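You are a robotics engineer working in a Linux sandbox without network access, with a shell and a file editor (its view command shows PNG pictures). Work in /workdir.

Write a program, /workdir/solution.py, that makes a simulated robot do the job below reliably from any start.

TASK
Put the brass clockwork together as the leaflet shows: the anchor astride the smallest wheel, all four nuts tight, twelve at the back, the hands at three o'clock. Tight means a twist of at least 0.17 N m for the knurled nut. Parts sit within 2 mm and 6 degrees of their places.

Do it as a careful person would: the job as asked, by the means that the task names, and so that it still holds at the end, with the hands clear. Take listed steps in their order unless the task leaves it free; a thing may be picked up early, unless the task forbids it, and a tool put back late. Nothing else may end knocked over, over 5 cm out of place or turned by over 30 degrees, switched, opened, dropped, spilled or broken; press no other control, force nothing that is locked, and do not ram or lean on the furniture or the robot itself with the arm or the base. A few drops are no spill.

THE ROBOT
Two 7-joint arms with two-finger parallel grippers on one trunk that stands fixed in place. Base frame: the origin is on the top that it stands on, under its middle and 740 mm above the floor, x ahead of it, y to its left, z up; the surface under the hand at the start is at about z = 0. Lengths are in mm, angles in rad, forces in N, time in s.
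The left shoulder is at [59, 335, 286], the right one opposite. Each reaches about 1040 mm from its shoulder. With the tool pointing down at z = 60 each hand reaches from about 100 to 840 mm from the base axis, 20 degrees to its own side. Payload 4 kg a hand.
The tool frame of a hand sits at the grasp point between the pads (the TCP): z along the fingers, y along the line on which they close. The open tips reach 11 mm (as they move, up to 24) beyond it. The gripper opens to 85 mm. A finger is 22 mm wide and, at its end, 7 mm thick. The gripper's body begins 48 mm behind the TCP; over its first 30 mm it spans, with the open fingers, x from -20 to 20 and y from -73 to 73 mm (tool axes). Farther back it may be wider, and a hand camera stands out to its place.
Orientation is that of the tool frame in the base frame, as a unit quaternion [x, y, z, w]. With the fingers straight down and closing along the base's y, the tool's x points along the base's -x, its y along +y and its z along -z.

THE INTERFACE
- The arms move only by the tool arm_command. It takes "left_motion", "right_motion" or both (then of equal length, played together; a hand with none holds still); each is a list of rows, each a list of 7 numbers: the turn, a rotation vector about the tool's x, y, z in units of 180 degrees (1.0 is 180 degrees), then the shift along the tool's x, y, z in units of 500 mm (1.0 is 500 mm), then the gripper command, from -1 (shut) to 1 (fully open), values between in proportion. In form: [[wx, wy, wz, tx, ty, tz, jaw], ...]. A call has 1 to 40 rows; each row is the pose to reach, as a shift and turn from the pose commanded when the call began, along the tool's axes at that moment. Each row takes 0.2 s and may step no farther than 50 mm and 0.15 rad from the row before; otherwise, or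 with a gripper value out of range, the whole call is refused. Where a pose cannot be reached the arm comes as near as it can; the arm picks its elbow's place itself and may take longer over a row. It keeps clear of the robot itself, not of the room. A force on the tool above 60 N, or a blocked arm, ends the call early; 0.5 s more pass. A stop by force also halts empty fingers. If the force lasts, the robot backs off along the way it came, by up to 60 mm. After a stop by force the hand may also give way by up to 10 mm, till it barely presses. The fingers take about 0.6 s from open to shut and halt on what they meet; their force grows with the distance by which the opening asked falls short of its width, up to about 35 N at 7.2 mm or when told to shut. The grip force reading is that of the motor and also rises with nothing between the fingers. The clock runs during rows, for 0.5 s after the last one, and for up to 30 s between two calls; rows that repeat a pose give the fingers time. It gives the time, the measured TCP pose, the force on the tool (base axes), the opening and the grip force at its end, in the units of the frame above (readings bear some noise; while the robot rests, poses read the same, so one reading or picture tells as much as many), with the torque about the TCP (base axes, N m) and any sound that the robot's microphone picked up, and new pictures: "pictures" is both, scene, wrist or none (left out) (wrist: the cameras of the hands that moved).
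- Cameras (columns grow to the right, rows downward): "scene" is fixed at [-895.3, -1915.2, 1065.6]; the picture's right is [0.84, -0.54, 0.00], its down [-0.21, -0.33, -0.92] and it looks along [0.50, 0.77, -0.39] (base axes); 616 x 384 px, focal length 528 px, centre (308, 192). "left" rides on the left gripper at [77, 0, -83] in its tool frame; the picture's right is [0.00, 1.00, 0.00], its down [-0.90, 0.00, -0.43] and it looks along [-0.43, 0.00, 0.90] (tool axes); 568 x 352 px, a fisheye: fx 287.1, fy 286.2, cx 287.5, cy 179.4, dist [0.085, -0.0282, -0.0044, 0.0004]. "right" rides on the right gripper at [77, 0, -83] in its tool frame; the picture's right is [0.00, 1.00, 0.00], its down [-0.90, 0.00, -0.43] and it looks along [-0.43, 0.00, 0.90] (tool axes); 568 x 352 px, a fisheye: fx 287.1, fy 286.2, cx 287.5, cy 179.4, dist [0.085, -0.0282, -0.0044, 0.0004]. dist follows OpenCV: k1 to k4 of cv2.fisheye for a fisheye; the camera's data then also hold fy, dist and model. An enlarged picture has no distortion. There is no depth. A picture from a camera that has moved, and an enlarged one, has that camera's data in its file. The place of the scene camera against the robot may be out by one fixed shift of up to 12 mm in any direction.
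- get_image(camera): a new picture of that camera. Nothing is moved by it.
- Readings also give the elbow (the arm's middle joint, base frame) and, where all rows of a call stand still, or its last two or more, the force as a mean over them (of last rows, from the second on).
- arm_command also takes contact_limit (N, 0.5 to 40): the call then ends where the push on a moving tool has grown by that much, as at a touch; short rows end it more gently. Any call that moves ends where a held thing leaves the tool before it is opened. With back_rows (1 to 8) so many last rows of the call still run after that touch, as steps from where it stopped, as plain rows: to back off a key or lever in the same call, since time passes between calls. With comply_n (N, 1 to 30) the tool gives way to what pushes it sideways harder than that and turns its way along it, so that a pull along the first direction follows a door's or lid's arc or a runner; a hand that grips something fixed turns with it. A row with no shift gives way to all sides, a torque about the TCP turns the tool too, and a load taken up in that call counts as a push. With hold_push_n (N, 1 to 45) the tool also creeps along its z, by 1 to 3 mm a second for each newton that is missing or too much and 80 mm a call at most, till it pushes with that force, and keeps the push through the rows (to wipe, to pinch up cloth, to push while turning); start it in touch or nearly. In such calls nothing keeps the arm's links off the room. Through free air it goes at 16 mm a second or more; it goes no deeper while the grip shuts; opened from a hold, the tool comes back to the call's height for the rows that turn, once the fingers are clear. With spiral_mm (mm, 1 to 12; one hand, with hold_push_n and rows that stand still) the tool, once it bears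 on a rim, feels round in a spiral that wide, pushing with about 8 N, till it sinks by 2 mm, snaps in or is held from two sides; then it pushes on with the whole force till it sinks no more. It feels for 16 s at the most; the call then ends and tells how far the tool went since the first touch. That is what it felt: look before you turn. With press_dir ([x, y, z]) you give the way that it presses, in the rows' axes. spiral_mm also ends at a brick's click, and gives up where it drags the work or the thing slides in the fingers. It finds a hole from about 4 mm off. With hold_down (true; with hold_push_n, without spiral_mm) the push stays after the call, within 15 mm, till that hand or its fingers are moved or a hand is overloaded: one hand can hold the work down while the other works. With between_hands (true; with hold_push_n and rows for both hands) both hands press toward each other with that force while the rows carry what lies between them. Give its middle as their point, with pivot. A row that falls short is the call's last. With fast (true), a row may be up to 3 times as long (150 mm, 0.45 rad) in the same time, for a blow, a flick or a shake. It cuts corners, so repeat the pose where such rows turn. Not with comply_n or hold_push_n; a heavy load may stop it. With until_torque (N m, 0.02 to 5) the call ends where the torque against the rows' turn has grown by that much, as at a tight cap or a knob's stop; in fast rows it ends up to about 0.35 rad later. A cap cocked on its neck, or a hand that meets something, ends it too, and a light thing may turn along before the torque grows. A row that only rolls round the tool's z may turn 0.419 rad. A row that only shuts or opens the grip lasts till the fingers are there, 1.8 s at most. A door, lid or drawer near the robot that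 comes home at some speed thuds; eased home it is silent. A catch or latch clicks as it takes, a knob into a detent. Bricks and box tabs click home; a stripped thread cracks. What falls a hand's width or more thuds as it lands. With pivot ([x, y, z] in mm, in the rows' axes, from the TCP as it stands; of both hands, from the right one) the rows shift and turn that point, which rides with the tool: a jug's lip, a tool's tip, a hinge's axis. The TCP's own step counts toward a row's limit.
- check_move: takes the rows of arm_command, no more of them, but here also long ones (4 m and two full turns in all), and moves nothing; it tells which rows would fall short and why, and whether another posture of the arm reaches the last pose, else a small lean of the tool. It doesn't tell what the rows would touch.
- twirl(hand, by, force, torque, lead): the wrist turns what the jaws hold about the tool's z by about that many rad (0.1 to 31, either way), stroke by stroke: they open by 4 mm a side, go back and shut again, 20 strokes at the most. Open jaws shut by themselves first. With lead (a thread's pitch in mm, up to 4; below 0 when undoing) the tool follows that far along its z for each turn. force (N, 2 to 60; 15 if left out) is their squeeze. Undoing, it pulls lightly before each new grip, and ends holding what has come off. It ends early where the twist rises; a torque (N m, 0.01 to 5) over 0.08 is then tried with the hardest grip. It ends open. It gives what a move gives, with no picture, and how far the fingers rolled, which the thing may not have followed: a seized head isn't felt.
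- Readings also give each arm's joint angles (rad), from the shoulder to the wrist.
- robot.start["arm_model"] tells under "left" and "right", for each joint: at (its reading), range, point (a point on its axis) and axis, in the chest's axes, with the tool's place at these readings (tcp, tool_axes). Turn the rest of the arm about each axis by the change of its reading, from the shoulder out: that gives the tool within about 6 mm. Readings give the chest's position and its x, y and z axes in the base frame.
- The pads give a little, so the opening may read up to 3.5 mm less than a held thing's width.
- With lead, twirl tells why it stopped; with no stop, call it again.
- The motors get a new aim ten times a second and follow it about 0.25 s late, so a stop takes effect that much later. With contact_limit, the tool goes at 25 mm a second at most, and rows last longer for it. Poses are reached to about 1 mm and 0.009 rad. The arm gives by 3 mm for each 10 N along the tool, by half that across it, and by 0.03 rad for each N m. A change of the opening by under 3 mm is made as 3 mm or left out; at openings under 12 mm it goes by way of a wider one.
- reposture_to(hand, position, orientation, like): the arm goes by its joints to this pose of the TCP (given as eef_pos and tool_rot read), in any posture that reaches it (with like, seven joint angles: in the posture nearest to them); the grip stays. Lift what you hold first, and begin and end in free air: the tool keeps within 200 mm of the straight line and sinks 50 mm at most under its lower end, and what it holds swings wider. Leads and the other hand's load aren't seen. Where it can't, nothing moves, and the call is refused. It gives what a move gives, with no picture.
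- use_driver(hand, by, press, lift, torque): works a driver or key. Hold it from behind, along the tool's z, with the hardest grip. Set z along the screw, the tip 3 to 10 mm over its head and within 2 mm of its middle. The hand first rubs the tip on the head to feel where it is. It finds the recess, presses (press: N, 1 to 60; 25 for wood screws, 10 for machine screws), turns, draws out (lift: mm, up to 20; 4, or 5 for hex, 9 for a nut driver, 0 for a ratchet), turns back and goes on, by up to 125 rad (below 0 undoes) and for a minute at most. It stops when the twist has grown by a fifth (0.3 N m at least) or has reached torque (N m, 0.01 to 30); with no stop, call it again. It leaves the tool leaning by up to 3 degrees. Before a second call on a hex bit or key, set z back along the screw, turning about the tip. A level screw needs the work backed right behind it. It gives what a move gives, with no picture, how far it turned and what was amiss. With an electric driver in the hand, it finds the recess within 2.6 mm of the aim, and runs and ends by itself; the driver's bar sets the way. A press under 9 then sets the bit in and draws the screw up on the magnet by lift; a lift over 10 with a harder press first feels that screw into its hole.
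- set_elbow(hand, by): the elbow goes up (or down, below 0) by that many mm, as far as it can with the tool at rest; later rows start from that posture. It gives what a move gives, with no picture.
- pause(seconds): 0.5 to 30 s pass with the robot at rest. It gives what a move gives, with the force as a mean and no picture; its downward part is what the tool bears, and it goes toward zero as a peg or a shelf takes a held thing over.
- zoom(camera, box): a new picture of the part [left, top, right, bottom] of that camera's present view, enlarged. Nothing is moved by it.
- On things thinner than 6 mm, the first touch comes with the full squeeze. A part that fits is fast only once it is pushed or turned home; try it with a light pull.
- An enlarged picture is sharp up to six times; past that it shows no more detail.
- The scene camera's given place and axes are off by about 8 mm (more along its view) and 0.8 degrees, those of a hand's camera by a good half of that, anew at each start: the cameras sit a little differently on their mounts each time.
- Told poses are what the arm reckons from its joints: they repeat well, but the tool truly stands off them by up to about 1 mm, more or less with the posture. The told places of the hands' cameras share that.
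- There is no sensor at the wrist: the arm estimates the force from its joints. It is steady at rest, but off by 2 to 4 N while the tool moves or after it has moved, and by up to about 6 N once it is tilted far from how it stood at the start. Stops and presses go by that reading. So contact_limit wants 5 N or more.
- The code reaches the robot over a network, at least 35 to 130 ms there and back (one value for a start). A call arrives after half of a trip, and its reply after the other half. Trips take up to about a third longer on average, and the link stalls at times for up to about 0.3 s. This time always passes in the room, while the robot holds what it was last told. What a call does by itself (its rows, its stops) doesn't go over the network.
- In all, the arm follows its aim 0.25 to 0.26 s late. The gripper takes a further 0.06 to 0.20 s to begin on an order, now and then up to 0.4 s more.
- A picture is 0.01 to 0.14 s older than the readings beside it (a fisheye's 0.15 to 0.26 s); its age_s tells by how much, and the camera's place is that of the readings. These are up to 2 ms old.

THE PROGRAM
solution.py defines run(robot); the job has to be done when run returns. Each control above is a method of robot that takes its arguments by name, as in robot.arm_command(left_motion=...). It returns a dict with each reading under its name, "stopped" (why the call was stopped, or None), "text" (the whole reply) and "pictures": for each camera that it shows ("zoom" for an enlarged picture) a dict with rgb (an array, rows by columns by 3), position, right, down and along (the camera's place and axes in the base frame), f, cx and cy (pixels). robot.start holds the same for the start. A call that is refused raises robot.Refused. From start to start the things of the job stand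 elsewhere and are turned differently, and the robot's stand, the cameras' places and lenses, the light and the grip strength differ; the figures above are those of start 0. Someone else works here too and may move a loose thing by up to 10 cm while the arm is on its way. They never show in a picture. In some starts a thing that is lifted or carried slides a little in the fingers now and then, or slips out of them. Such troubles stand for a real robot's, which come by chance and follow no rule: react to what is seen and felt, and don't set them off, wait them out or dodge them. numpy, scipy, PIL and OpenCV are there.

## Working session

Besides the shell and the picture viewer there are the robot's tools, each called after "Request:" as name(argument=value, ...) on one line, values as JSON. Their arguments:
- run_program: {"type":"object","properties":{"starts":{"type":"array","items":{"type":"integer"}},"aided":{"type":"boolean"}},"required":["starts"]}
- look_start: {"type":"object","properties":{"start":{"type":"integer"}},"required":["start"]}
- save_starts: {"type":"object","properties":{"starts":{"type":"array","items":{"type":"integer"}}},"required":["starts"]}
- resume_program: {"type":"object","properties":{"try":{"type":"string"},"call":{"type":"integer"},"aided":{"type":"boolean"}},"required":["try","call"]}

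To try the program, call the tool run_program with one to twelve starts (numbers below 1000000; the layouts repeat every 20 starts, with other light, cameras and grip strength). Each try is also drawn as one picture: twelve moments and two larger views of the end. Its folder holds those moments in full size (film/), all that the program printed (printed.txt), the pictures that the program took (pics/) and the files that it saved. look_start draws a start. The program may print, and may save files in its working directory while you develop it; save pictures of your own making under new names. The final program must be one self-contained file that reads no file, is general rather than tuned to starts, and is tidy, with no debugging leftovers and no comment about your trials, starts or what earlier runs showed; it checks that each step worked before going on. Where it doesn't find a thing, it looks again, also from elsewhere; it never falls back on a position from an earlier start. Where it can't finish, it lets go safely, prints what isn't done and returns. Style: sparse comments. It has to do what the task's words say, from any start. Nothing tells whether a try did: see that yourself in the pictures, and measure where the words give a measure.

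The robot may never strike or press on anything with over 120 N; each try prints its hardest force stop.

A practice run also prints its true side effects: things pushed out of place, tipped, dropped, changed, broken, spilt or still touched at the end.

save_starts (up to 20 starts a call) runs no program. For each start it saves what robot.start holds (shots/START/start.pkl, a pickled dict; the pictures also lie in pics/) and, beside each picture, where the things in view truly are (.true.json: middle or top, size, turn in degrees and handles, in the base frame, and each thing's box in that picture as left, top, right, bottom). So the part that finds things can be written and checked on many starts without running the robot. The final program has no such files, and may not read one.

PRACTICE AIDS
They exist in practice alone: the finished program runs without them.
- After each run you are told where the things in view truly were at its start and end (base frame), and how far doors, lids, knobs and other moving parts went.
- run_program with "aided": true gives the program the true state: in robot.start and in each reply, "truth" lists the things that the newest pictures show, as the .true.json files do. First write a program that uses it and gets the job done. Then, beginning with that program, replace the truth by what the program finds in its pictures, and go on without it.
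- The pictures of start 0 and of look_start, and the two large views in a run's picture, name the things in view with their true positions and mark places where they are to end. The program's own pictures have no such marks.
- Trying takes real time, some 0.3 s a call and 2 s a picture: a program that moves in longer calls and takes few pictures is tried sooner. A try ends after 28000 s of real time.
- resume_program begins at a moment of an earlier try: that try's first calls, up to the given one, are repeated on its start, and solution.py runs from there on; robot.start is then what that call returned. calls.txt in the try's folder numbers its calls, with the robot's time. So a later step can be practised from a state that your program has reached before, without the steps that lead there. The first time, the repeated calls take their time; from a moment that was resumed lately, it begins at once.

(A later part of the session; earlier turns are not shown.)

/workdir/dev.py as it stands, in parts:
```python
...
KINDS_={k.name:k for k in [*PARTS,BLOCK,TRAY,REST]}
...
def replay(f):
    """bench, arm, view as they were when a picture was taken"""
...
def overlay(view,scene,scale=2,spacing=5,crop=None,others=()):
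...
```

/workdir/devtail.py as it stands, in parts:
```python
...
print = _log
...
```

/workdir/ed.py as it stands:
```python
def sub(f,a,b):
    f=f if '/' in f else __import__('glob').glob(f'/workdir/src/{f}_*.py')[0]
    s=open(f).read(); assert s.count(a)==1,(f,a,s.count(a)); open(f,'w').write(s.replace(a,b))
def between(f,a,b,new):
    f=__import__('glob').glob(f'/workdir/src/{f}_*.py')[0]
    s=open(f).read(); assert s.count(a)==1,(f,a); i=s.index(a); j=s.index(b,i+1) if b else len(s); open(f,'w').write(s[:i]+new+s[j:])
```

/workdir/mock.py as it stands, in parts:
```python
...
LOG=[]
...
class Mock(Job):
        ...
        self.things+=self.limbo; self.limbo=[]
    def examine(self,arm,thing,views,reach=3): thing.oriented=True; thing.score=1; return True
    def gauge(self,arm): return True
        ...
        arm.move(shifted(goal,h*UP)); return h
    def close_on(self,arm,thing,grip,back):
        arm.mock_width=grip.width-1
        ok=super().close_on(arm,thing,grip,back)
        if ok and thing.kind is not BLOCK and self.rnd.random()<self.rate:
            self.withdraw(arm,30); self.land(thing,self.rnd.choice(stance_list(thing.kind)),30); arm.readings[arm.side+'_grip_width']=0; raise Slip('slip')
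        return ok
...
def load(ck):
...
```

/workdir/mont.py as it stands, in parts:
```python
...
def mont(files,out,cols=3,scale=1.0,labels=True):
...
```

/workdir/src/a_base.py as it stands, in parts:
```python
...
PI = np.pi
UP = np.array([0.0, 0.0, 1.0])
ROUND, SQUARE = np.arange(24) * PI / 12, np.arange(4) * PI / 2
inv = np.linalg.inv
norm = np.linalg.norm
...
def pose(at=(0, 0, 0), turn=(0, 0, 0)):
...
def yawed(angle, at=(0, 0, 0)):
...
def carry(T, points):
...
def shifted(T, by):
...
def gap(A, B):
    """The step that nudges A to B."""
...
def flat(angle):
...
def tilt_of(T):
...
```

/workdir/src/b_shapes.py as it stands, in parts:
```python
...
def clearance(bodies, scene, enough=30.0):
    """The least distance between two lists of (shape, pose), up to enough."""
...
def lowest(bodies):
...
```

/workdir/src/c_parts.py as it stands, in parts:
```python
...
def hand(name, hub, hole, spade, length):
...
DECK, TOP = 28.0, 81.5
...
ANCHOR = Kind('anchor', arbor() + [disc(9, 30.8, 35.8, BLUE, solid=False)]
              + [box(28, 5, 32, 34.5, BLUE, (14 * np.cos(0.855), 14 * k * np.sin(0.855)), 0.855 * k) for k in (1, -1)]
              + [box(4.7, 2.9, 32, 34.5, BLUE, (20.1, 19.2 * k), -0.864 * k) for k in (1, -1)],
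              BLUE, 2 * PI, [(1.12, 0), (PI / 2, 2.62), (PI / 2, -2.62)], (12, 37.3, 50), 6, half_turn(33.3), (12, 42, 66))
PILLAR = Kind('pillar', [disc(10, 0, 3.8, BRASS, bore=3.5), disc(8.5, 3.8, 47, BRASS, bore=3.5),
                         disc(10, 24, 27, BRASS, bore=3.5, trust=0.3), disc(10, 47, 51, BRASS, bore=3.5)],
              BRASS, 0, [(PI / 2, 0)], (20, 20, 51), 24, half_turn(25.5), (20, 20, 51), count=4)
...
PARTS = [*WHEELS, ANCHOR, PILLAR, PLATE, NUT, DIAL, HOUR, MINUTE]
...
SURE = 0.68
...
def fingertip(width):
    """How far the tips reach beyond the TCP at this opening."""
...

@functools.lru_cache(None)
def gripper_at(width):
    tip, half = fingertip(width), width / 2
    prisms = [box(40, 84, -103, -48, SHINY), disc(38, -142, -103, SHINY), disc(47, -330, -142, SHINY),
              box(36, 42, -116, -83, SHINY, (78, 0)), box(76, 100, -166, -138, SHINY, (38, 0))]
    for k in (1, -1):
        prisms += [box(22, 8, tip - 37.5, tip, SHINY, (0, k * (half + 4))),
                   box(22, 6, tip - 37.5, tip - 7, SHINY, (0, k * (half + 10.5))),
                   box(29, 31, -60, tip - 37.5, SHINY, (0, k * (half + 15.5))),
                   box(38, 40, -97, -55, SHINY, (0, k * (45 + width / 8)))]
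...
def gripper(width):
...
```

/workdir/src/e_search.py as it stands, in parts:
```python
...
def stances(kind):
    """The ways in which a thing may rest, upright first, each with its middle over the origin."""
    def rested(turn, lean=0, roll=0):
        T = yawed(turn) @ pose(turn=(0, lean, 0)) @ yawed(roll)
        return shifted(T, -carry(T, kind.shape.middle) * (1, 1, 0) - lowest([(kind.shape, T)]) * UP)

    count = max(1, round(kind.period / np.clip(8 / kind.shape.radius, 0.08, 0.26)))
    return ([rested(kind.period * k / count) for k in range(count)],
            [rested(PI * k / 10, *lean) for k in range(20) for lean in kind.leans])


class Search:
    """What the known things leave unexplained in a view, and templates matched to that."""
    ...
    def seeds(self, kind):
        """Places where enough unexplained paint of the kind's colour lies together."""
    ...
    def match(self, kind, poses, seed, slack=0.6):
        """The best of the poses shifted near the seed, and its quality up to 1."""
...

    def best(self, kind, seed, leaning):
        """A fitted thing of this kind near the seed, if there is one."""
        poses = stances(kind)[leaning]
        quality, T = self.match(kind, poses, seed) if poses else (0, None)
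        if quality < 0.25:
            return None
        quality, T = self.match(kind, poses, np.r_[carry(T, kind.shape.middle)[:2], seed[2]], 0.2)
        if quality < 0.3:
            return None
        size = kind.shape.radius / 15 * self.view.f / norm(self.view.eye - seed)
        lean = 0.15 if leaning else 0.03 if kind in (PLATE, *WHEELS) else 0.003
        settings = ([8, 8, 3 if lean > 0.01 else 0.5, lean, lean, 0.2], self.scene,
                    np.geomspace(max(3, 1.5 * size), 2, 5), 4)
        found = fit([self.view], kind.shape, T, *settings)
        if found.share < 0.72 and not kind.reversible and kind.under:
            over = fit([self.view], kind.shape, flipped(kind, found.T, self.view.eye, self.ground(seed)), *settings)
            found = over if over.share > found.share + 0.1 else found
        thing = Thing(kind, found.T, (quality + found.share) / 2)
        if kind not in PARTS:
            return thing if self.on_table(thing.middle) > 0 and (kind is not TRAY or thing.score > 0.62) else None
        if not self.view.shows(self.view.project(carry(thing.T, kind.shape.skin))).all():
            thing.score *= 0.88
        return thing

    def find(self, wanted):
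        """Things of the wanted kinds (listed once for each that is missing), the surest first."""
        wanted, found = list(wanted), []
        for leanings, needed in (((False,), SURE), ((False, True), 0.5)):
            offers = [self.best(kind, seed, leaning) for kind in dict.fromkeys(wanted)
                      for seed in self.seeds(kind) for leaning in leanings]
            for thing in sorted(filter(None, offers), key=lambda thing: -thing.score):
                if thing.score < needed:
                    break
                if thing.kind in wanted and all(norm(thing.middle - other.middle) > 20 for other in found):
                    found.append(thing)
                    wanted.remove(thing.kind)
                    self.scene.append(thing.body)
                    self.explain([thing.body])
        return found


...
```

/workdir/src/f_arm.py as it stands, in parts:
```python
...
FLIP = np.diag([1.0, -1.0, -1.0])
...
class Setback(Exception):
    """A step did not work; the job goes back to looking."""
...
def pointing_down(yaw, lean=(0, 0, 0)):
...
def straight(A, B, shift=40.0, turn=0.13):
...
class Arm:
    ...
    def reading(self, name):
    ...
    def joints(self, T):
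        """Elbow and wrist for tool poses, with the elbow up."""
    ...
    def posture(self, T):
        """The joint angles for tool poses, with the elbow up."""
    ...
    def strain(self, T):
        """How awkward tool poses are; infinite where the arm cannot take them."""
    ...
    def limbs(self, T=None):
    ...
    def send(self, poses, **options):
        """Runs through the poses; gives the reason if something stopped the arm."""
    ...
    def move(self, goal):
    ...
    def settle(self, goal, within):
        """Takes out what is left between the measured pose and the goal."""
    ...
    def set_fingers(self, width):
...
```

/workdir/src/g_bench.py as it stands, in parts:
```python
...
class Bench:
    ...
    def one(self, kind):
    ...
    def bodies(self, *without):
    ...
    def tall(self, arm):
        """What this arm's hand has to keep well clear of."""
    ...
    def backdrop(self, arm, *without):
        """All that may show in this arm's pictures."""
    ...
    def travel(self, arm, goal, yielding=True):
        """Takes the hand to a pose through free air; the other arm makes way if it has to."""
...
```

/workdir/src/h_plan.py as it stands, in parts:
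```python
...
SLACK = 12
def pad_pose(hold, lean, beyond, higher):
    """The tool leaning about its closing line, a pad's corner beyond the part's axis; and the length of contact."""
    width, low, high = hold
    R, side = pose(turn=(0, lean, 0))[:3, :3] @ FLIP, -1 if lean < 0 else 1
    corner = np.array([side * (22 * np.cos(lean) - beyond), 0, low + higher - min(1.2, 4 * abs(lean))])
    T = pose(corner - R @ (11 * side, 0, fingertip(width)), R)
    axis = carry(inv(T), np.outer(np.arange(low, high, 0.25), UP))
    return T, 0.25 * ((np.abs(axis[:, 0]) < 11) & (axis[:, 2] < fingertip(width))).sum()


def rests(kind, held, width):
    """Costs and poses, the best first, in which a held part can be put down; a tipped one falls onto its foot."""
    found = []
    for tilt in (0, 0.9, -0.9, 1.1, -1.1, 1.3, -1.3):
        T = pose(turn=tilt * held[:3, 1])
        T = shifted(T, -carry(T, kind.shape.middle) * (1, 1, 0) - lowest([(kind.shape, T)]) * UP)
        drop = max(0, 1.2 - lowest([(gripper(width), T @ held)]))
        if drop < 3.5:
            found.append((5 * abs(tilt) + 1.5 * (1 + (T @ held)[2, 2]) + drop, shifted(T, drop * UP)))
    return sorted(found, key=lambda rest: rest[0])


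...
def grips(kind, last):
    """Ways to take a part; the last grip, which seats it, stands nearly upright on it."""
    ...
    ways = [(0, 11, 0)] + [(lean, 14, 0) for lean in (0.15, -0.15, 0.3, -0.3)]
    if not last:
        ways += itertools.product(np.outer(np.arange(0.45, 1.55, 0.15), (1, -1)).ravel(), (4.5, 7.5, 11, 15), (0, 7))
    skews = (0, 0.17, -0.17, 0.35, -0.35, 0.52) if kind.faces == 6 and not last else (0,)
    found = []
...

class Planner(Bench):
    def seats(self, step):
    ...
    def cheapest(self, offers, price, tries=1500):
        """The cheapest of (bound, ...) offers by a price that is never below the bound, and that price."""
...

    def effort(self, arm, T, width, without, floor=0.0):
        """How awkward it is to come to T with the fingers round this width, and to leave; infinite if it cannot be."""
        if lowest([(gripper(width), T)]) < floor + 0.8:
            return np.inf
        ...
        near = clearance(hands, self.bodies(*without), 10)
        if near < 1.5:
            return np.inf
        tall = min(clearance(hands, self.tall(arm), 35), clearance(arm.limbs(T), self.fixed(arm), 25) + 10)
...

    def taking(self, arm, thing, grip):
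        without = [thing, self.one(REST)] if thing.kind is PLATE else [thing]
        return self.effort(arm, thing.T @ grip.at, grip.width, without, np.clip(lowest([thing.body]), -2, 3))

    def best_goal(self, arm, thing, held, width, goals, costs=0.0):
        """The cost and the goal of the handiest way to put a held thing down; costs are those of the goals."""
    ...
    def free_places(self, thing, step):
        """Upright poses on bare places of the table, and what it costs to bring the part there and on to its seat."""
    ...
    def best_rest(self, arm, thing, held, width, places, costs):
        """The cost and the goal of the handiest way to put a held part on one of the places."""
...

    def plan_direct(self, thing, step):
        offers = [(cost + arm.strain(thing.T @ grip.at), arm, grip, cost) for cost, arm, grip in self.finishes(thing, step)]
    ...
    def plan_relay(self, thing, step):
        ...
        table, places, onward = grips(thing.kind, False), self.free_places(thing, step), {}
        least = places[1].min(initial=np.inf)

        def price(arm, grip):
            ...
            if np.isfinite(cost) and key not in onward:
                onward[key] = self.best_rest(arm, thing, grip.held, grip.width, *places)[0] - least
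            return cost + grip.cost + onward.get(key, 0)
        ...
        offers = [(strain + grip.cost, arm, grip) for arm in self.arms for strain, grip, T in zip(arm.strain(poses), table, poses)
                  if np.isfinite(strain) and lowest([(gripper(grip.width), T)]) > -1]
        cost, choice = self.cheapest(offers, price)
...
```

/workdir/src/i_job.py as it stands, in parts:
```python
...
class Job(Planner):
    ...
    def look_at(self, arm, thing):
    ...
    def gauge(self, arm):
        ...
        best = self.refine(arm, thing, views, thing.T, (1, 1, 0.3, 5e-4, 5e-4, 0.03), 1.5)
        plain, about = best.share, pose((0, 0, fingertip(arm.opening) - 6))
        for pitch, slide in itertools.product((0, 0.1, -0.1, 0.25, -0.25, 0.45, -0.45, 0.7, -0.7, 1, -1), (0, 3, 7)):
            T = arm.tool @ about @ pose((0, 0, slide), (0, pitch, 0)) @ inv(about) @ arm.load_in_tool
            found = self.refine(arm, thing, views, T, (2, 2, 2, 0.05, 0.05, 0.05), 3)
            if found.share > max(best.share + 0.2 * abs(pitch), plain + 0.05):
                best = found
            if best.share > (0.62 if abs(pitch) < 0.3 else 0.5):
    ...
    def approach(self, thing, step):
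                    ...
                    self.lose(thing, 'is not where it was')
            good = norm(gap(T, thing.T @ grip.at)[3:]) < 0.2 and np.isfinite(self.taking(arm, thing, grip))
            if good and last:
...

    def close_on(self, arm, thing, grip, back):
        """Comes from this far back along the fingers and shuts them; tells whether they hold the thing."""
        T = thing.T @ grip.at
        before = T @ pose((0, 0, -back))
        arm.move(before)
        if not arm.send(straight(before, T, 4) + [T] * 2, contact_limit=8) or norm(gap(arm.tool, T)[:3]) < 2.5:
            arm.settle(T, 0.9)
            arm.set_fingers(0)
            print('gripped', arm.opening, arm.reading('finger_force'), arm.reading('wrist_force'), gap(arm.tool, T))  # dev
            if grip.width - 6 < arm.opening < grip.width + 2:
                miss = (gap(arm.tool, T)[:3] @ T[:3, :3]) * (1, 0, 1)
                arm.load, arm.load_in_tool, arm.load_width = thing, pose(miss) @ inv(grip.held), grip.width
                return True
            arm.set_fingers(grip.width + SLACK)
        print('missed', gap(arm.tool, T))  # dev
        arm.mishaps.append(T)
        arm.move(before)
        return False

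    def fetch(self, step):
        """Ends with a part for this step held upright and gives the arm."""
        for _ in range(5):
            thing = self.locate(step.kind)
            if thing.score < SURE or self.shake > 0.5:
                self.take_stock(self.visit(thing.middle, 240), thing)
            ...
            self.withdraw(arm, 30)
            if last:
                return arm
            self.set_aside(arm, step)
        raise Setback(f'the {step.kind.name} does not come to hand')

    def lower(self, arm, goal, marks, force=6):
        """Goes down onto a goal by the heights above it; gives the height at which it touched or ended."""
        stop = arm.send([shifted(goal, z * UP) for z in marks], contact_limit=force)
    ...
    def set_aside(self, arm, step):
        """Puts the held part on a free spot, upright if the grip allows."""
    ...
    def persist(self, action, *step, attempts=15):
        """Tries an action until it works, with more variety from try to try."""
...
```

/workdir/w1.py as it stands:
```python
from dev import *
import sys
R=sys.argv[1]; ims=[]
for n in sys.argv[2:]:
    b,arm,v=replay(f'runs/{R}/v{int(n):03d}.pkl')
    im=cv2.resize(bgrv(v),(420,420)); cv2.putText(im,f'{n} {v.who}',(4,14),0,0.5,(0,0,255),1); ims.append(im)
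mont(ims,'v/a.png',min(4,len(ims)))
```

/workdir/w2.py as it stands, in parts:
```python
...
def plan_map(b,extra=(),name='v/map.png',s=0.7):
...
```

```bash
cd /workdir && python - <<'E'
from ed import *
sub('c',"[(1.12, 0), (PI / 2, 2.62), (PI / 2, -2.62)]","[(1.12, 0), (2.34, 0), (PI / 2, 2.62), (PI / 2, -2.62)]")
sub('h',"side * (22 * np.cos(lean) - beyond)","side * (22 * max(0, np.cos(lean)) - beyond)")
sub('h',"np.outer(np.arange(0.45, 1.55, 0.15), (1, -1)).ravel(), (4.5, 7.5, 11, 15), (0, 7))",
 "np.outer(np.arange(0.45, 2, 0.15), (1, -1)).ravel(), (4.5, 7.5, 11, 15), (0, 7, 12))")
sub('h','''    def plan_direct(self''','''    def best_meeting(self, arm, thing, held, width, step):
        """The cost of handing a held part over in the air; the part's pose then and the other arm's grip."""
        other, offers = self.other(arm), []
        poses = meeting_poses(arm.sign) @ inv(held)
        giving = arm.strain(poses @ held) + poses[:, 2, 3] / 100
        poses, giving = poses[np.isfinite(giving)], giving[np.isfinite(giving)]
        for grip in grips(thing.kind, True):
            way = [(gripper(grip.width + SLACK), grip.at @ pose((0, 0, -back))) for back in (0, 25, 50)]
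            if grip.family == 0 and clearance([(gripper(width + SLACK), held)], way, 10) > 8:
                onward = min(4, self.best_goal(other, thing, grip.held, grip.width, self.seats(step))[0])
                costs = giving + other.strain(poses @ grip.at) + onward
                offers += [(costs[k], poses[k], grip, onward + poses[k, 2, 3] / 100) for k in np.argsort(costs)[:40]]

        def price(T, grip, cost):
            if clearance(arm.limbs(T @ held), other.limbs(T @ grip.at), 60) < 50:
                return np.inf
            return cost + self.effort(arm, T @ held, width, [thing]) + self.effort(other, T @ grip.at, grip.width, [thing])

        cost, choice = self.cheapest(offers, price)
        return cost, choice and choice[:2]

    def best_relay(self, arm, thing, held, width, step, places):
        """The cost of getting a held part on towards its seat, and the meeting if that is by the other hand."""
        cost, goal = self.best_rest(arm, thing, held, width, *places)
        if goal is not None and tilt_of(goal) < 0.1:
            return cost, None
        return min((cost + 8, None), self.best_meeting(arm, thing, held, width, step), key=lambda relay: relay[0])

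    def plan_direct(self''')
sub('h','''onward[key] = self.best_rest(arm, thing, grip.held, grip.width, *places)[0] - least''',
 '''onward[key] = max(0, self.best_relay(arm, thing, grip.held, grip.width, step, places)[0] - least)''')
sub('h','''class Planner(Bench):''','''@functools.lru_cache(None)
def meeting_poses(sign):
    """Poses between the arms for a hand that leans towards the other one."""
    return np.array([pose(at, pointing_down(yaw, -sign * lean * flat(side)))
                     for at in itertools.product((270, 400, 530), (-130, 0, 130), (130, 190))
                     for yaw, lean, side in itertools.product(ROUND, (0.4, 0.8, 1.2), (-0.6, 0, 0.6))])


class Planner(Bench):''')
sub('i','''            if last:
                return arm
            self.set_aside(arm, step)
''','''            if last:
                return arm
            meeting = self.best_relay(arm, thing, grip.held, grip.width, step, self.free_places(thing, step))[1]
            if meeting:
                return self.hand_over(arm, step, *meeting)
            self.set_aside(arm, step)
''')
sub('i','''    def lower(self, arm, goal''','''    def hand_over(self, giver, step, T, grip):
        """Passes the held part to the other hand in the air and gives that arm."""
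        thing, taker = giver.load, self.other(giver)
        for _ in range(3):
            held = inv(giver.load_in_tool)
            self.travel(giver, T @ held)
            if not self.gauge(giver):
                raise Setback(f'the {thing.kind.name} does not sit in the fingers as it should')
            if norm(gap(held, inv(giver.load_in_tool))[3:]) < 0.15:
                break
            meeting = self.best_meeting(giver, thing, inv(giver.load_in_tool), giver.load_width, step)[1]
            if not meeting:
                raise Setback(f'the {thing.kind.name} cannot be handed over')
            T, grip = meeting
        taker.set_fingers(grip.width + SLACK)
        self.travel(taker, thing.T @ grip.at @ pose((0, 0, -45)), False)
        if not (self.examine(taker, thing, [self.look_at(taker, thing)], 5) and self.close_on(taker, thing, grip, 25)):
            raise Setback(f'the {thing.kind.name} is not where the other hand holds it')
        giver.load = None
        giver.set_fingers(giver.load_width + SLACK)
        giver.move(giver.tool @ pose((0, 0, -70)))
        return taker

    def lower(self, arm, goal''')
sub('i','''        plain, about = best.share, pose((0, 0, fingertip(arm.opening) - 6))
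        for pitch, slide in itertools.product((0, 0.1, -0.1, 0.25, -0.25, 0.45, -0.45, 0.7, -0.7, 1, -1), (0, 3, 7)):
            T = arm.tool @ about @ pose((0, 0, slide), (0, pitch, 0)) @ inv(about) @ arm.load_in_tool
''','''        plain, about = best.share, pose((0, 0, fingertip(arm.opening) - 6))
        spins = (0, 0.25, -0.25, 0.52, -0.52, 1.05, -1.05) if thing.kind.faces == 6 else (0,)
        pitches = (0, 0.1, -0.1, 0.25, -0.25, 0.45, -0.45, 0.7, -0.7, 1, -1)
        for pitch, slide, spin in [*itertools.product([0], [0], spins), *itertools.product(pitches, (0, 3, 7), [0])]:
            T = arm.tool @ about @ pose((0, 0, slide), (0, pitch, 0)) @ inv(about) @ arm.load_in_tool @ yawed(spin)
''')
sub('./mock.py',"    def examine(self,arm,thing,views,reach=3)","    def examine(self,arm,thing,views,reach=3)")
E
cat > q11.py <<'E'
from mock import *
import builtins
P=builtins.print
t0=time.time()
for k in PARTS:
    t0=time.time(); n=len(grips(k,False)); P(k.name,n,'%.1f s'%(time.time()-t0))
b=load('runs/027_start107/ck_4.pkl'); b.rnd=np.random.default_rng(0); step=b.steps[4]; thing=b.one(ANCHOR)
for s in b.steps[:4]: b.one(s.kind).seated=True
t0=time.time()
try: b.persist(b.assemble,step,attempts=2)
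except Setback as e: P(e)
P('\n'.join(LOG)); P(time.time()-t0)
E
python q11.py
```

```text
great wheel 9000 0.7 s
centre wheel 10980 0.8 s
third wheel 12312 0.9 s
escape wheel 9252 0.7 s
anchor 8448 1.5 s
pillar 12912 0.9 s
front plate 172 0.6 s
nut 3888 0.4 s
dial 132 0.3 s
hour hand 220 0.3 s
minute hand 196 0.3 s
plan anchor: direct inf relay 21.5
grip: left last False lean 1.35 tool 0.23
gripped 11 0.1 [0.0, 0.0, 0.0] [ 0.  0. -0. -0.  0.  0.]
tipped at 0.90
landed anchor [626. 521.  23.] tilt 1.50
plan anchor: direct inf relay 5.0
grip: left last False lean 0.60 tool 0.99
gripped 11 0.1 [0.0, 0.0, 0.0] [-0. -0.  0.  0.  0. -0.]
plan anchor: direct 1.1 relay inf
grip: left last True lean 0.00 tool 0.00
gripped 11 0.1 [0.0, 0.0, 0.0] [-0.  0.  0. -0.  0. -0.]
confirm [0. 0. 0. 0. 0. 0.]
6.345543622970581
```

```bash
cd /workdir && cat > q10.py <<'E'
from mock import *
import builtins
P=builtins.print
b=load('runs/027_start107/ck_4.pkl'); step=b.steps[4]; thing=b.one(ANCHOR)
places=b.free_places(thing,step); P('least',places[1].min())
seen={}
for g in grips(ANCHOR,False):
    T=thing.T@g.at; lo=lowest([(gripper(g.width),T)])
    if lo<-1 or T[2,2]>-0.5: continue
    lean=tilt_of(g.held@pose(turn=FLIP))
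    for arm in b.arms[:1]:
        t=b.taking(arm,thing,g)
        if not np.isfinite(arm.strain(T)): continue
        if (arm,g.family) not in seen:
            t0=time.time(); c,m=b.best_meeting(arm,thing,g.held,g.width,step); seen[arm,g.family]=(round(c,1),round(time.time()-t0,2))
        P(arm.side,g.family,'lean %.2f tool %.2f low %.1f take %.1f cost %.1f z %.0f'%(lean,tilt_of(T@pose(turn=FLIP)),lo,t,g.cost,carry(g.held,(0,0,24))[2]),seen[arm,g.family],'camera up' if g.held[2,0]>0 else 'camera down')
E
python q10.py | head -70
```

```text
least 1.6982421639882084
left 162 lean 1.35 tool 0.23 low 0.4 take 0.1 cost 5.0 z 54 (inf, 0.15) camera up
left 515 lean 1.19 tool 0.39 low 0.8 take inf cost 6.8 z 9 (np.float64(2.4), 0.05) camera up
left 516 lean 1.19 tool 0.39 low 0.8 take inf cost 7.6 z 4 (np.float64(2.5), 0.05) camera up
```

```bash
cd /workdir && cat > q12.py <<'E'
from mock import *
import builtins
from w2 import plan_map
P=builtins.print
b=load('runs/027_start107/ck_4.pkl'); step=b.steps[4]; thing=b.one(ANCHOR); arm=b.arms[0]
P(arm.robot.start['arm_model']['left']['range'])
for g in grips(ANCHOR,False):
    T=thing.T@g.at; lo=lowest([(gripper(g.width),T)])
    if lo<0 or T[2,2]>-0.5 or carry(g.held,(0,0,24))[2]>30: continue
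    line = [T @ pose((0, 0, -back)) for back in (0, 18, 45)] + [shifted(T, 25 * UP), shifted(T, 65 * UP)]
    hands=[(gripper(24), Q) for Q in line]
    P(g.family,'lean %.2f'%tilt_of(g.held@pose(turn=FLIP)),'span',norm(arm.joints(np.array(line))[1]-arm.shoulder,axis=1).min().round(),arm.posture(T),arm.strain(line).max().round(1),'near %.0f tall %.0f'%(clearance(hands,b.bodies(thing),20),clearance(hands,b.tall(arm),50)))
plan_map(b,[],'v/a.png')
E
python q12.py | tail -32
```

```text
382 lean 2.09 span 209.0 [ 0.    0.71  0.    2.64  1.45  0.44 -0.43] inf near 1 tall 50
383 lean 2.09 span 213.0 [ 0.03  0.71  0.    2.63  1.38  0.44 -0.39] inf near -1 tall 50
394 lean 1.94 span 194.0 [-0.2   0.63 -0.    2.69  1.75  0.35  2.63] inf near 0 tall 50
395 lean 1.94 span 196.0 [-0.17  0.63 -0.    2.68  1.69  0.34  2.66] inf near -1 tall 50
406 lean 1.94 span 194.0 [-0.2   0.63  0.    2.69  1.75  0.35 -0.51] inf near 0 tall 50
407 lean 1.94 span 196.0 [-0.17  0.63  0.    2.68  1.69  0.34 -0.48] inf near -1 tall 50
418 lean 1.79 span 188.0 [-0.45  0.57 -0.    2.71  2.09  0.24  2.56] inf near 1 tall 50
419 lean 1.79 span 189.0 [-0.41  0.57 -0.    2.71  2.05  0.24  2.56] inf near -2 tall 50
420 lean 1.79 span 189.0 [-0.39  0.57 -0.    2.71  2.02  0.23  2.56] inf near -2 tall 50
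430 lean 1.79 span 188.0 [-0.45  0.57  0.    2.71  2.09  0.24 -0.58] inf near 1 tall 50
431 lean 1.79 span 189.0 [-0.41  0.57  0.    2.71  2.05  0.24 -0.58] inf near -2 tall 50
432 lean 1.79 span 189.0 [-0.39  0.57  0.    2.71  2.02  0.23 -0.58] inf near -2 tall 50
442 lean 1.64 span 194.0 [-0.72  0.54 -0.    2.69  2.58  0.11  2.34] inf near 1 tall 50
443 lean 1.64 span 192.0 [-0.68  0.54 -0.    2.7   2.59  0.12  2.29] inf near -1 tall 50
444 lean 1.64 span 192.0 [-0.65  0.54 -0.    2.7   2.6   0.12  2.26] inf near -2 tall 50
454 lean 1.64 span 194.0 [-0.72  0.54  0.    2.69  2.58  0.11 -0.8 ] inf near 1 tall 50
455 lean 1.64 span 192.0 [-0.68  0.54  0.    2.7   2.59  0.12 -0.85] inf near -1 tall 50
456 lean 1.64 span 192.0 [-0.65  0.54  0.    2.7   2.6   0.12 -0.88] inf near -2 tall 50
466 lean 1.49 span 210.0 [-0.96  0.54 -0.    2.64 -1.43  0.08  0.32] inf near 2 tall 50
467 lean 1.49 span 207.0 [-0.93  0.54 -0.    2.65 -1.59  0.08  0.45] inf near -3 tall 50
468 lean 1.49 span 205.0 [-0.9   0.54 -0.    2.66 -1.69  0.08  0.53] inf near -3 tall 50
478 lean 1.49 span 210.0 [-0.96  0.54  0.    2.64 -1.43  0.08 -2.82] inf near 2 tall 50
479 lean 1.49 span 207.0 [-0.93  0.54  0.    2.65 -1.59  0.08 -2.7 ] inf near -3 tall 50
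480 lean 1.49 span 205.0 [-0.9   0.54  0.    2.66 -1.69  0.08 -2.61] inf near -3 tall 50
491 lean 1.34 span 230.0 [-1.13  0.57  0.    2.57 -0.91  0.24 -0.04] inf near -2 tall 50
492 lean 1.34 span 227.0 [-1.11  0.57  0.    2.58 -0.96  0.24 -0.01] inf near -3 tall 50
503 lean 1.34 span 230.0 [-1.13  0.57 -0.    2.57 -0.91  0.24  3.11] inf near -2 tall 50
504 lean 1.34 span 227.0 [-1.11  0.57 -0.    2.58 -0.96  0.24  3.14] inf near -3 tall 50
515 lean 1.19 span 259.0 [-1.28  0.63  0.    2.48 -0.72  0.42 -0.08] 0.1 near -0 tall 50
516 lean 1.19 span 255.0 [-1.27  0.62  0.    2.49 -0.75  0.41 -0.06] 0.1 near -1 tall 50
527 lean 1.19 span 259.0 [-1.28  0.63 -0.    2.48 -0.72  0.42  3.06] inf near -0 tall 50
528 lean 1.19 span 255.0 [-1.27  0.62 -0.    2.49 -0.75  0.41  3.08] inf near -1 tall 50
```

View /workdir/v/a.png

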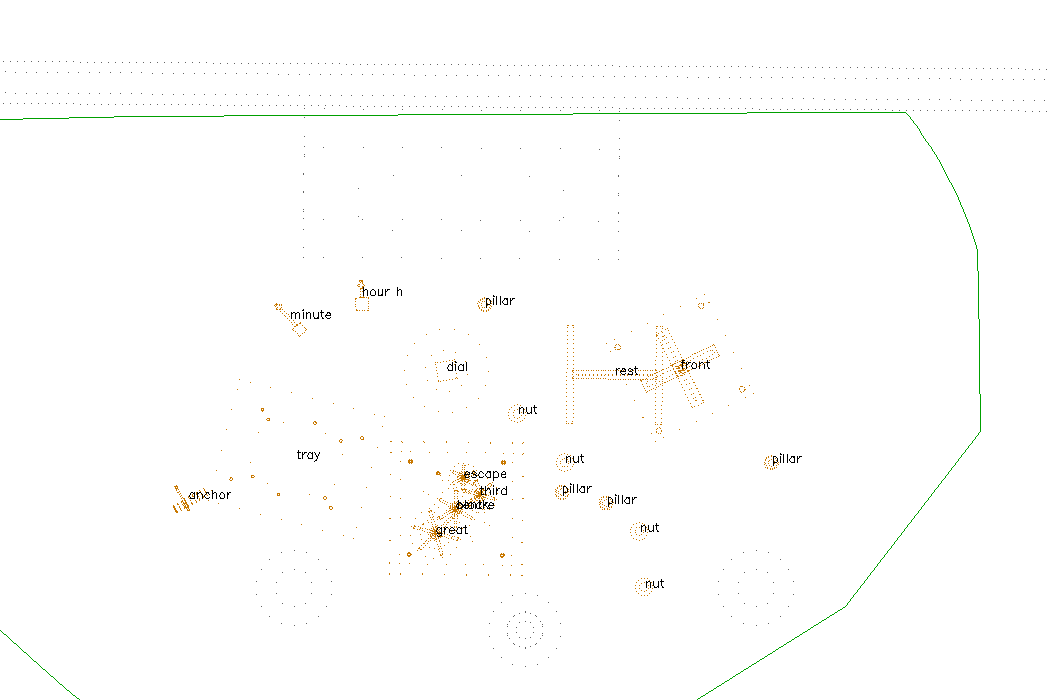

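```bash
cd /workdir && python - <<'E'
from ed import *
sub('h','''    def effort(self, arm, T, width, without, floor=0.0):''','''    def effort(self, arm, T, width, without, floor=0.8, margin=1.5):''')
sub('h',"if lowest([(gripper(width), T)]) < floor + 0.8:","if lowest([(gripper(width), T)]) < floor:")
sub('h',"        if near < 1.5:\n","        if near < margin:\n")
sub('h','''    def taking(self, arm, thing, grip):''','''    def taking(self, arm, thing, grip, margin=1.5):''')
sub('h',"grip.width, without, np.clip(lowest([thing.body]), -2, 3))","grip.width, without, min(lowest([thing.body]), 3) + margin - 1.2, margin)")
sub('h',"if np.isfinite(strain) and lowest([(gripper(grip.width), T)]) > -1]","if np.isfinite(strain) and lowest([(gripper(grip.width), T)]) > floor]")
sub('h',"        least = places[1].min(initial=np.inf)\n","        least, floor = places[1].min(initial=np.inf), min(lowest([thing.body]), 3)\n")
sub('h',"    for tilt in (0, 0.9, -0.9, 1.1, -1.1, 1.3, -1.3):\n","    tips = (PI / 2,) if kind in (ANCHOR, PILLAR) else (0.9, 1.1, 1.3)\n    for tilt in (0, *np.outer(tips, (1, -1)).ravel()):\n")
sub('h',"found.append((5 * abs(tilt) +","found.append((5 * min(abs(tilt), 1.3) +")
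sub('h','''"""Costs and poses, the best first, in which a held part can be put down; a tipped one falls onto its foot."""''',
 '''"""Costs and poses, the best first, in which a held part can be put down; a squat one that is tipped falls onto its foot."""''')
sub('i',"np.isfinite(self.taking(arm, thing, grip))","np.isfinite(self.taking(arm, thing, grip, 0))")
between('i','    def close_on(self','    def fetch(','''    def close_on(self, arm, thing, grip, back):
        """Comes from this far back along the fingers and shuts them; tells whether they hold the thing."""
        T = thing.T @ grip.at
        grazing = tilt_of(thing.T) > 0.1 and lowest([(gripper(grip.width), T)]) < min(lowest([thing.body]), DECK) + 2.5
        T = shifted(T, 4 * grazing * UP)
        before = T @ pose((0, 0, -back))
        arm.move(before)
        if not arm.send(straight(before, T, 4) + [T] * 2, contact_limit=8) or norm(gap(arm.tool, T)[:3]) < 2.5:
            arm.settle(T, 0.9)
            if grazing:
                T = shifted(T, self.lower(arm, T, -np.arange(1, 10, 0.8), 5) * UP)
            arm.set_fingers(0)
            print('gripped', arm.opening, arm.reading('finger_force'), arm.reading('wrist_force'), gap(arm.tool, T))  # dev
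            if grip.width - 6 < arm.opening < grip.width + 2.5:
                miss = (gap(arm.tool, T)[:3] @ T[:3, :3]) * (1, 0, 1)
                arm.load, arm.load_in_tool, arm.load_width = thing, pose(miss) @ inv(grip.held), grip.width
                return True
            arm.set_fingers(grip.width + SLACK)
        print('missed', gap(arm.tool, T))  # dev
        arm.mishaps.append(T)
        arm.move(before)
        return False

''')
E
python q11.py | tail -n +12; grep -n -A4 'anchor left the fingers' runs/027_start113/log.txt | cut -c1-120 | head -14;  grep -A5 '^ 927.3' runs/027_start113/log.txt | cut -c1-100; grep -A5 '^1129.7' runs/027_start113/log.txt | cut -c1-100
```

```text
plan anchor: direct inf relay 21.6
grip: left last False lean 1.35 tool 0.23
gripped 11 0.1 [0.0, 0.0, 0.0] [ 0.  0. -0. -0.  0.  0.]
tipped at 1.57
landed anchor [241. 556.  23.] tilt 1.50
plan anchor: direct inf relay 5.6
grip: left last False lean 0.60 tool 0.99
gripped 11 0.1 [0.0, 0.0, 0.0] [ 0.  0. -0.  0.  0. -0.]
plan anchor: direct 1.1 relay inf
grip: left last True lean 0.00 tool 0.00
gripped 11 0.1 [0.0, 0.0, 0.0] [ 0.  0.  0. -0.  0. -0.]
confirm [0. 0. 0. 0. 0. 0.]
6.987668514251709
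160: 352.0   616 Setback: the anchor left the fingers
161- 353.8   620    [v064 search_near left]
162- 353.8   621 plan anchor: direct inf relay 20.3
163- 359.3   629    [v065 take_stock left]
164- 359.3   630    [v066 take_stock left]
--
170: 371.9   648 Setback: the anchor left the fingers
171- 376.4   655    [v068 search_near left]
172- 380.7   663    [v069 search_near left]
173- 395.6   681    [v070 survey left]
174- 410.8   700    [v071 survey right]
--
471:1392.7  1835 Setback: the anchor left the fingers
472-1392.7  1835 Giving up too many setbacks
 927.3  1396 lowered True [ 0.14  0.31 -0.4   0.   -0.   -0.01] [-1.5, -2.4, 1.5]
 933.9  1402    [v169 search_near left]
 937.3  1406    [v170 search_near left]
 947.3  1416    [v171 survey left]
 961.9  1430    [v172 survey right]
 964.6  1434    [v173 survey right]
1129.7  1595 lowered True [0.02 0.04 1.44 0.   0.   0.01] [-1.6, 2.3, -0.6]
1136.1  1600    [v205 search_near left]
1139.3  1603    [v206 search_near left]
1151.2  1613    [v207 survey left]
1163.6  1622    [v208 survey right]
1168.6  1627    [v209 take_stock left]
```

```bash
cd /workdir && python w1.py 027_start113 68 69 169 170 205 206 64 66
```

```text
(no output)
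```

View /workdir/v/a.png

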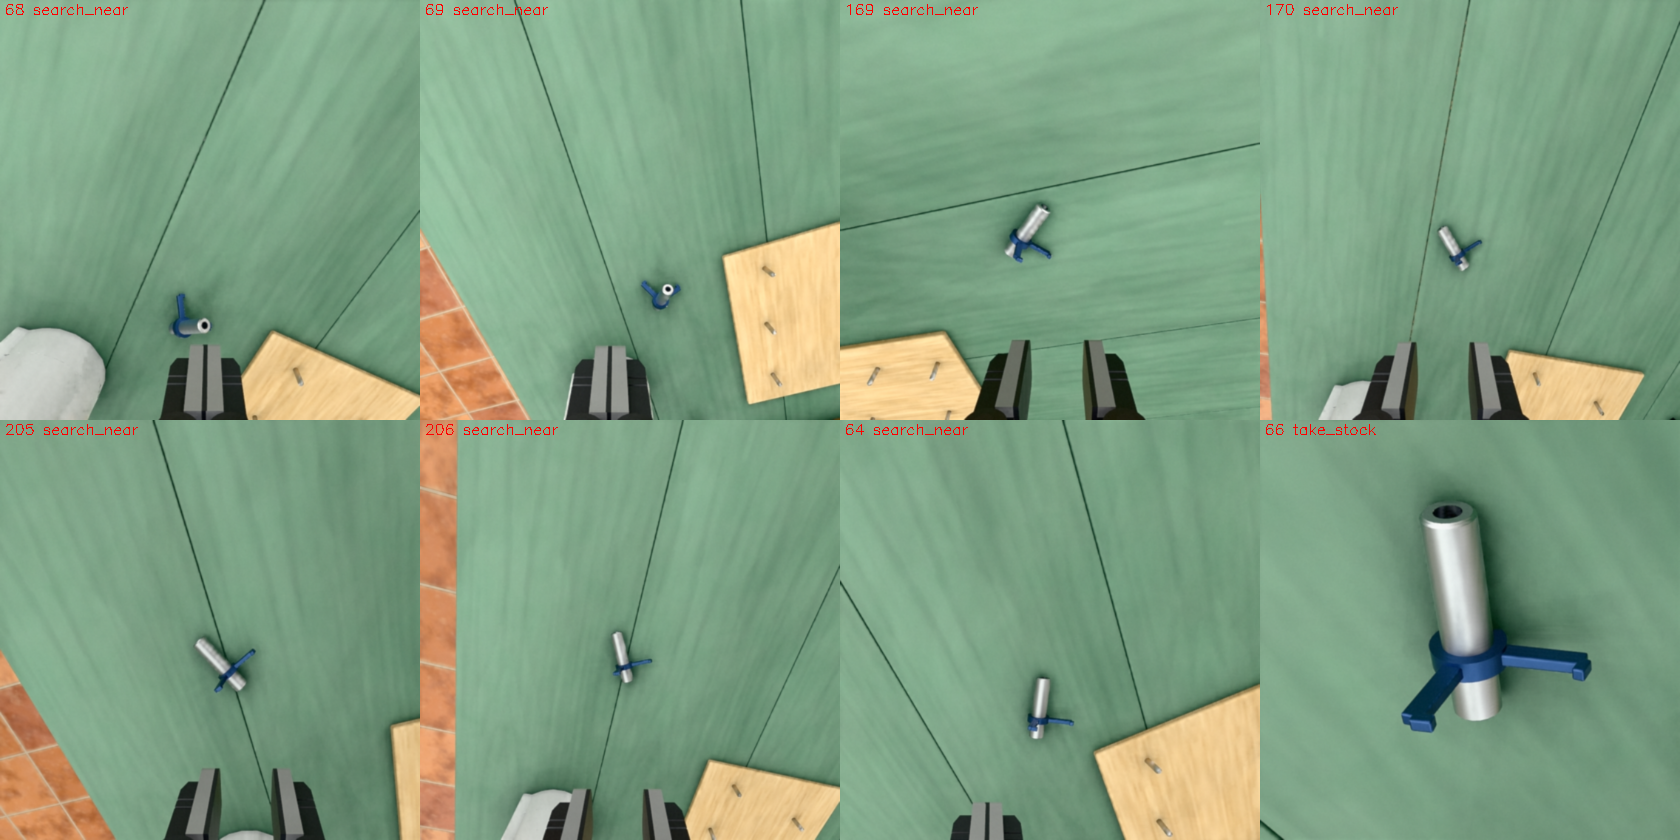

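```bash
cd /workdir && cat > q13.py <<'E'
from dev import *
R=sys.argv[1]; kind=KINDS_[sys.argv[2]]; ims=[]
for n in sys.argv[3:]:
    b,arm,v=replay(f'runs/{R}/v{int(n):03d}.pkl'); b.things=[t for t in b.things if t.kind is not kind or t.seated]
    s=Search(v,b.backdrop(arm),b.ground,b.on_table); seeds=s.seeds(kind); print(n,'seeds',np.round(seeds))
    found=[]
    for seed in seeds[:3]:
        for leaning in (0,1):
            q,T=s.match(kind,stances(kind)[leaning],seed); q2,T2=s.match(kind,stances(kind)[leaning],np.r_[carry(T,kind.shape.middle)[:2],seed[2]],0.2)
            t=s.best(kind,seed,leaning); print('   ',leaning,'q %.2f %.2f tilt %.2f'%(q,q2,tilt_of(T2)),t and 'score %.2f tilt %.2f'%(t.score,tilt_of(t.T)))
            if t: found.append(t)
    t=max(found,key=lambda t:t.score,default=None)
    ims.append(cv2.resize(overlay(v,[t.body] if t else [],scale=2,spacing=3,crop=(seeds[0],130) if seeds else None),(400,400)))
mont(ims,'v/a.png',4)
E
python q13.py 027_start113 anchor 68 69 169 170 205 206 64
```

```text
68 seeds [[141. 446.  25.]]
    0 q 0.33 0.33 tilt 0.00 score 0.35 tilt 0.00
    1 q 0.57 0.58 tilt 2.34 score 0.73 tilt 2.34
69 seeds [[145. 444.  25.]]
    0 q 0.32 0.34 tilt 0.00 score 0.44 tilt 0.00
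    1 q 0.62 0.64 tilt 2.34 score 0.76 tilt 2.34
169 seeds [[132. 573.  25.]]
    0 q 0.28 0.28 tilt 0.00 None
    1 q 0.51 0.51 tilt 1.57 score 0.49 tilt 1.53
170 seeds [[137. 575.  25.]]
    0 q 0.30 0.30 tilt 0.00 None
    1 q 0.58 0.58 tilt 1.12 score 0.56 tilt 1.16
205 seeds [[108. 550.  25.]]
    0 q 0.27 0.29 tilt 0.00 None
    1 q 0.61 0.59 tilt 1.57 score 0.52 tilt 1.53
206 seeds [[103. 549.  25.]]
    0 q 0.31 0.32 tilt 0.00 score 0.36 tilt 0.00
    1 q 0.61 0.60 tilt 1.12 score 0.54 tilt 1.21
64 seeds [[194. 513.  25.]]
    0 q 0.28 0.29 tilt 0.00 None
    1 q 0.64 0.64 tilt 1.57 score 0.72 tilt 1.57
```

```bash
cd /workdir && python - <<'E'
from ed import *
sub('e','''    """The ways in which a thing may rest, upright first, each with its middle over the origin."""''','''    """The ways in which a thing may rest, upright first, each as poses of all yaws with its middle over the origin."""''')
sub('e','''    return ([rested(kind.period * k / count) for k in range(count)],
            [rested(PI * k / 10, *lean) for k in range(20) for lean in kind.leans])''','''    return [[rested(kind.period * k / count) for k in range(count)],
            *([rested(PI * k / 10, *lean) for k in range(20)] for lean in kind.leans)]''')
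sub('e','''    def best(self, kind, seed, leaning):
        """A fitted thing of this kind near the seed, if there is one."""
        poses = stances(kind)[leaning]
        quality, T = self.match(kind, poses, seed) if poses else (0, None)
''','''    def best(self, kind, seed, poses):
        """A fitted thing of this kind near the seed and in this stance, if there is one."""
        quality, T = self.match(kind, poses, seed)
''')
sub('e',"lean = 0.15 if leaning else 0.03","lean = 0.15 if tilt_of(T) > 0.1 else 0.03")
sub('e','''        for leanings, needed in (((False,), SURE), ((False, True), 0.5)):
            offers = [self.best(kind, seed, leaning) for kind in dict.fromkeys(wanted)
                      for seed in self.seeds(kind) for leaning in leanings]''','''        for count, needed in ((1, SURE), (None, 0.5)):
            offers = [self.best(kind, seed, poses) for kind in dict.fromkeys(wanted)
                      for seed in self.seeds(kind) for poses in stances(kind)[:count]]''')
sub('./q13.py','''        for leaning in (0,1):''','''        for leaning in range(len(stances(kind))):''')
sub('./q13.py',"t=s.best(kind,seed,leaning)","t=s.best(kind,seed,stances(kind)[leaning])")
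E
python q13.py 027_start113 anchor 68 69 169 170 205 206 64
```

```text
68 seeds [[141. 446.  25.]]
    0 q 0.33 0.33 tilt 0.00 score 0.35 tilt 0.00
    1 q 0.30 0.33 tilt 1.12 score 0.45 tilt 1.19
    2 q 0.57 0.58 tilt 2.34 score 0.73 tilt 2.34
    3 q 0.28 0.27 tilt 1.57 None
    4 q 0.27 0.26 tilt 1.57 None
69 seeds [[145. 444.  25.]]
    0 q 0.32 0.34 tilt 0.00 score 0.44 tilt 0.00
    1 q 0.31 0.34 tilt 1.12 score 0.47 tilt 1.10
    2 q 0.62 0.64 tilt 2.34 score 0.76 tilt 2.34
    3 q 0.24 0.24 tilt 1.57 None
    4 q 0.23 0.24 tilt 1.57 None
169 seeds [[132. 573.  25.]]
    0 q 0.28 0.28 tilt 0.00 None
    1 q 0.48 0.48 tilt 1.12 score 0.39 tilt 1.16
    2 q 0.46 0.47 tilt 2.34 score 0.39 tilt 2.38
    3 q 0.51 0.51 tilt 1.57 score 0.49 tilt 1.53
    4 q 0.49 0.50 tilt 1.57 score 0.51 tilt 1.57
170 seeds [[137. 575.  25.]]
    0 q 0.30 0.30 tilt 0.00 None
    1 q 0.58 0.58 tilt 1.12 score 0.56 tilt 1.16
    2 q 0.36 0.36 tilt 2.34 score 0.33 tilt 2.37
    3 q 0.58 0.58 tilt 1.57 score 0.60 tilt 1.51
    4 q 0.57 0.59 tilt 1.57 score 0.56 tilt 1.56
205 seeds [[108. 550.  25.]]
    0 q 0.27 0.29 tilt 0.00 None
    1 q 0.59 0.58 tilt 1.12 score 0.59 tilt 1.25
    2 q 0.36 0.38 tilt 2.34 score 0.29 tilt 2.37
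    3 q 0.56 0.56 tilt 1.57 score 0.57 tilt 1.54
    4 q 0.61 0.59 tilt 1.57 score 0.52 tilt 1.53
206 seeds [[103. 549.  25.]]
    0 q 0.31 0.32 tilt 0.00 score 0.36 tilt 0.00
    1 q 0.61 0.60 tilt 1.12 score 0.54 tilt 1.21
    2 q 0.36 0.37 tilt 2.34 score 0.35 tilt 2.38
    3 q 0.59 0.60 tilt 1.57 score 0.59 tilt 1.55
    4 q 0.58 0.58 tilt 1.57 score 0.54 tilt 1.57
64 seeds [[194. 513.  25.]]
    0 q 0.28 0.29 tilt 0.00 None
    1 q 0.55 0.55 tilt 1.12 score 0.43 tilt 1.21
    2 q 0.38 0.41 tilt 2.34 score 0.34 tilt 2.25
    3 q 0.64 0.64 tilt 1.57 score 0.72 tilt 1.57
    4 q 0.52 0.52 tilt 1.57 score 0.50 tilt 1.55
```

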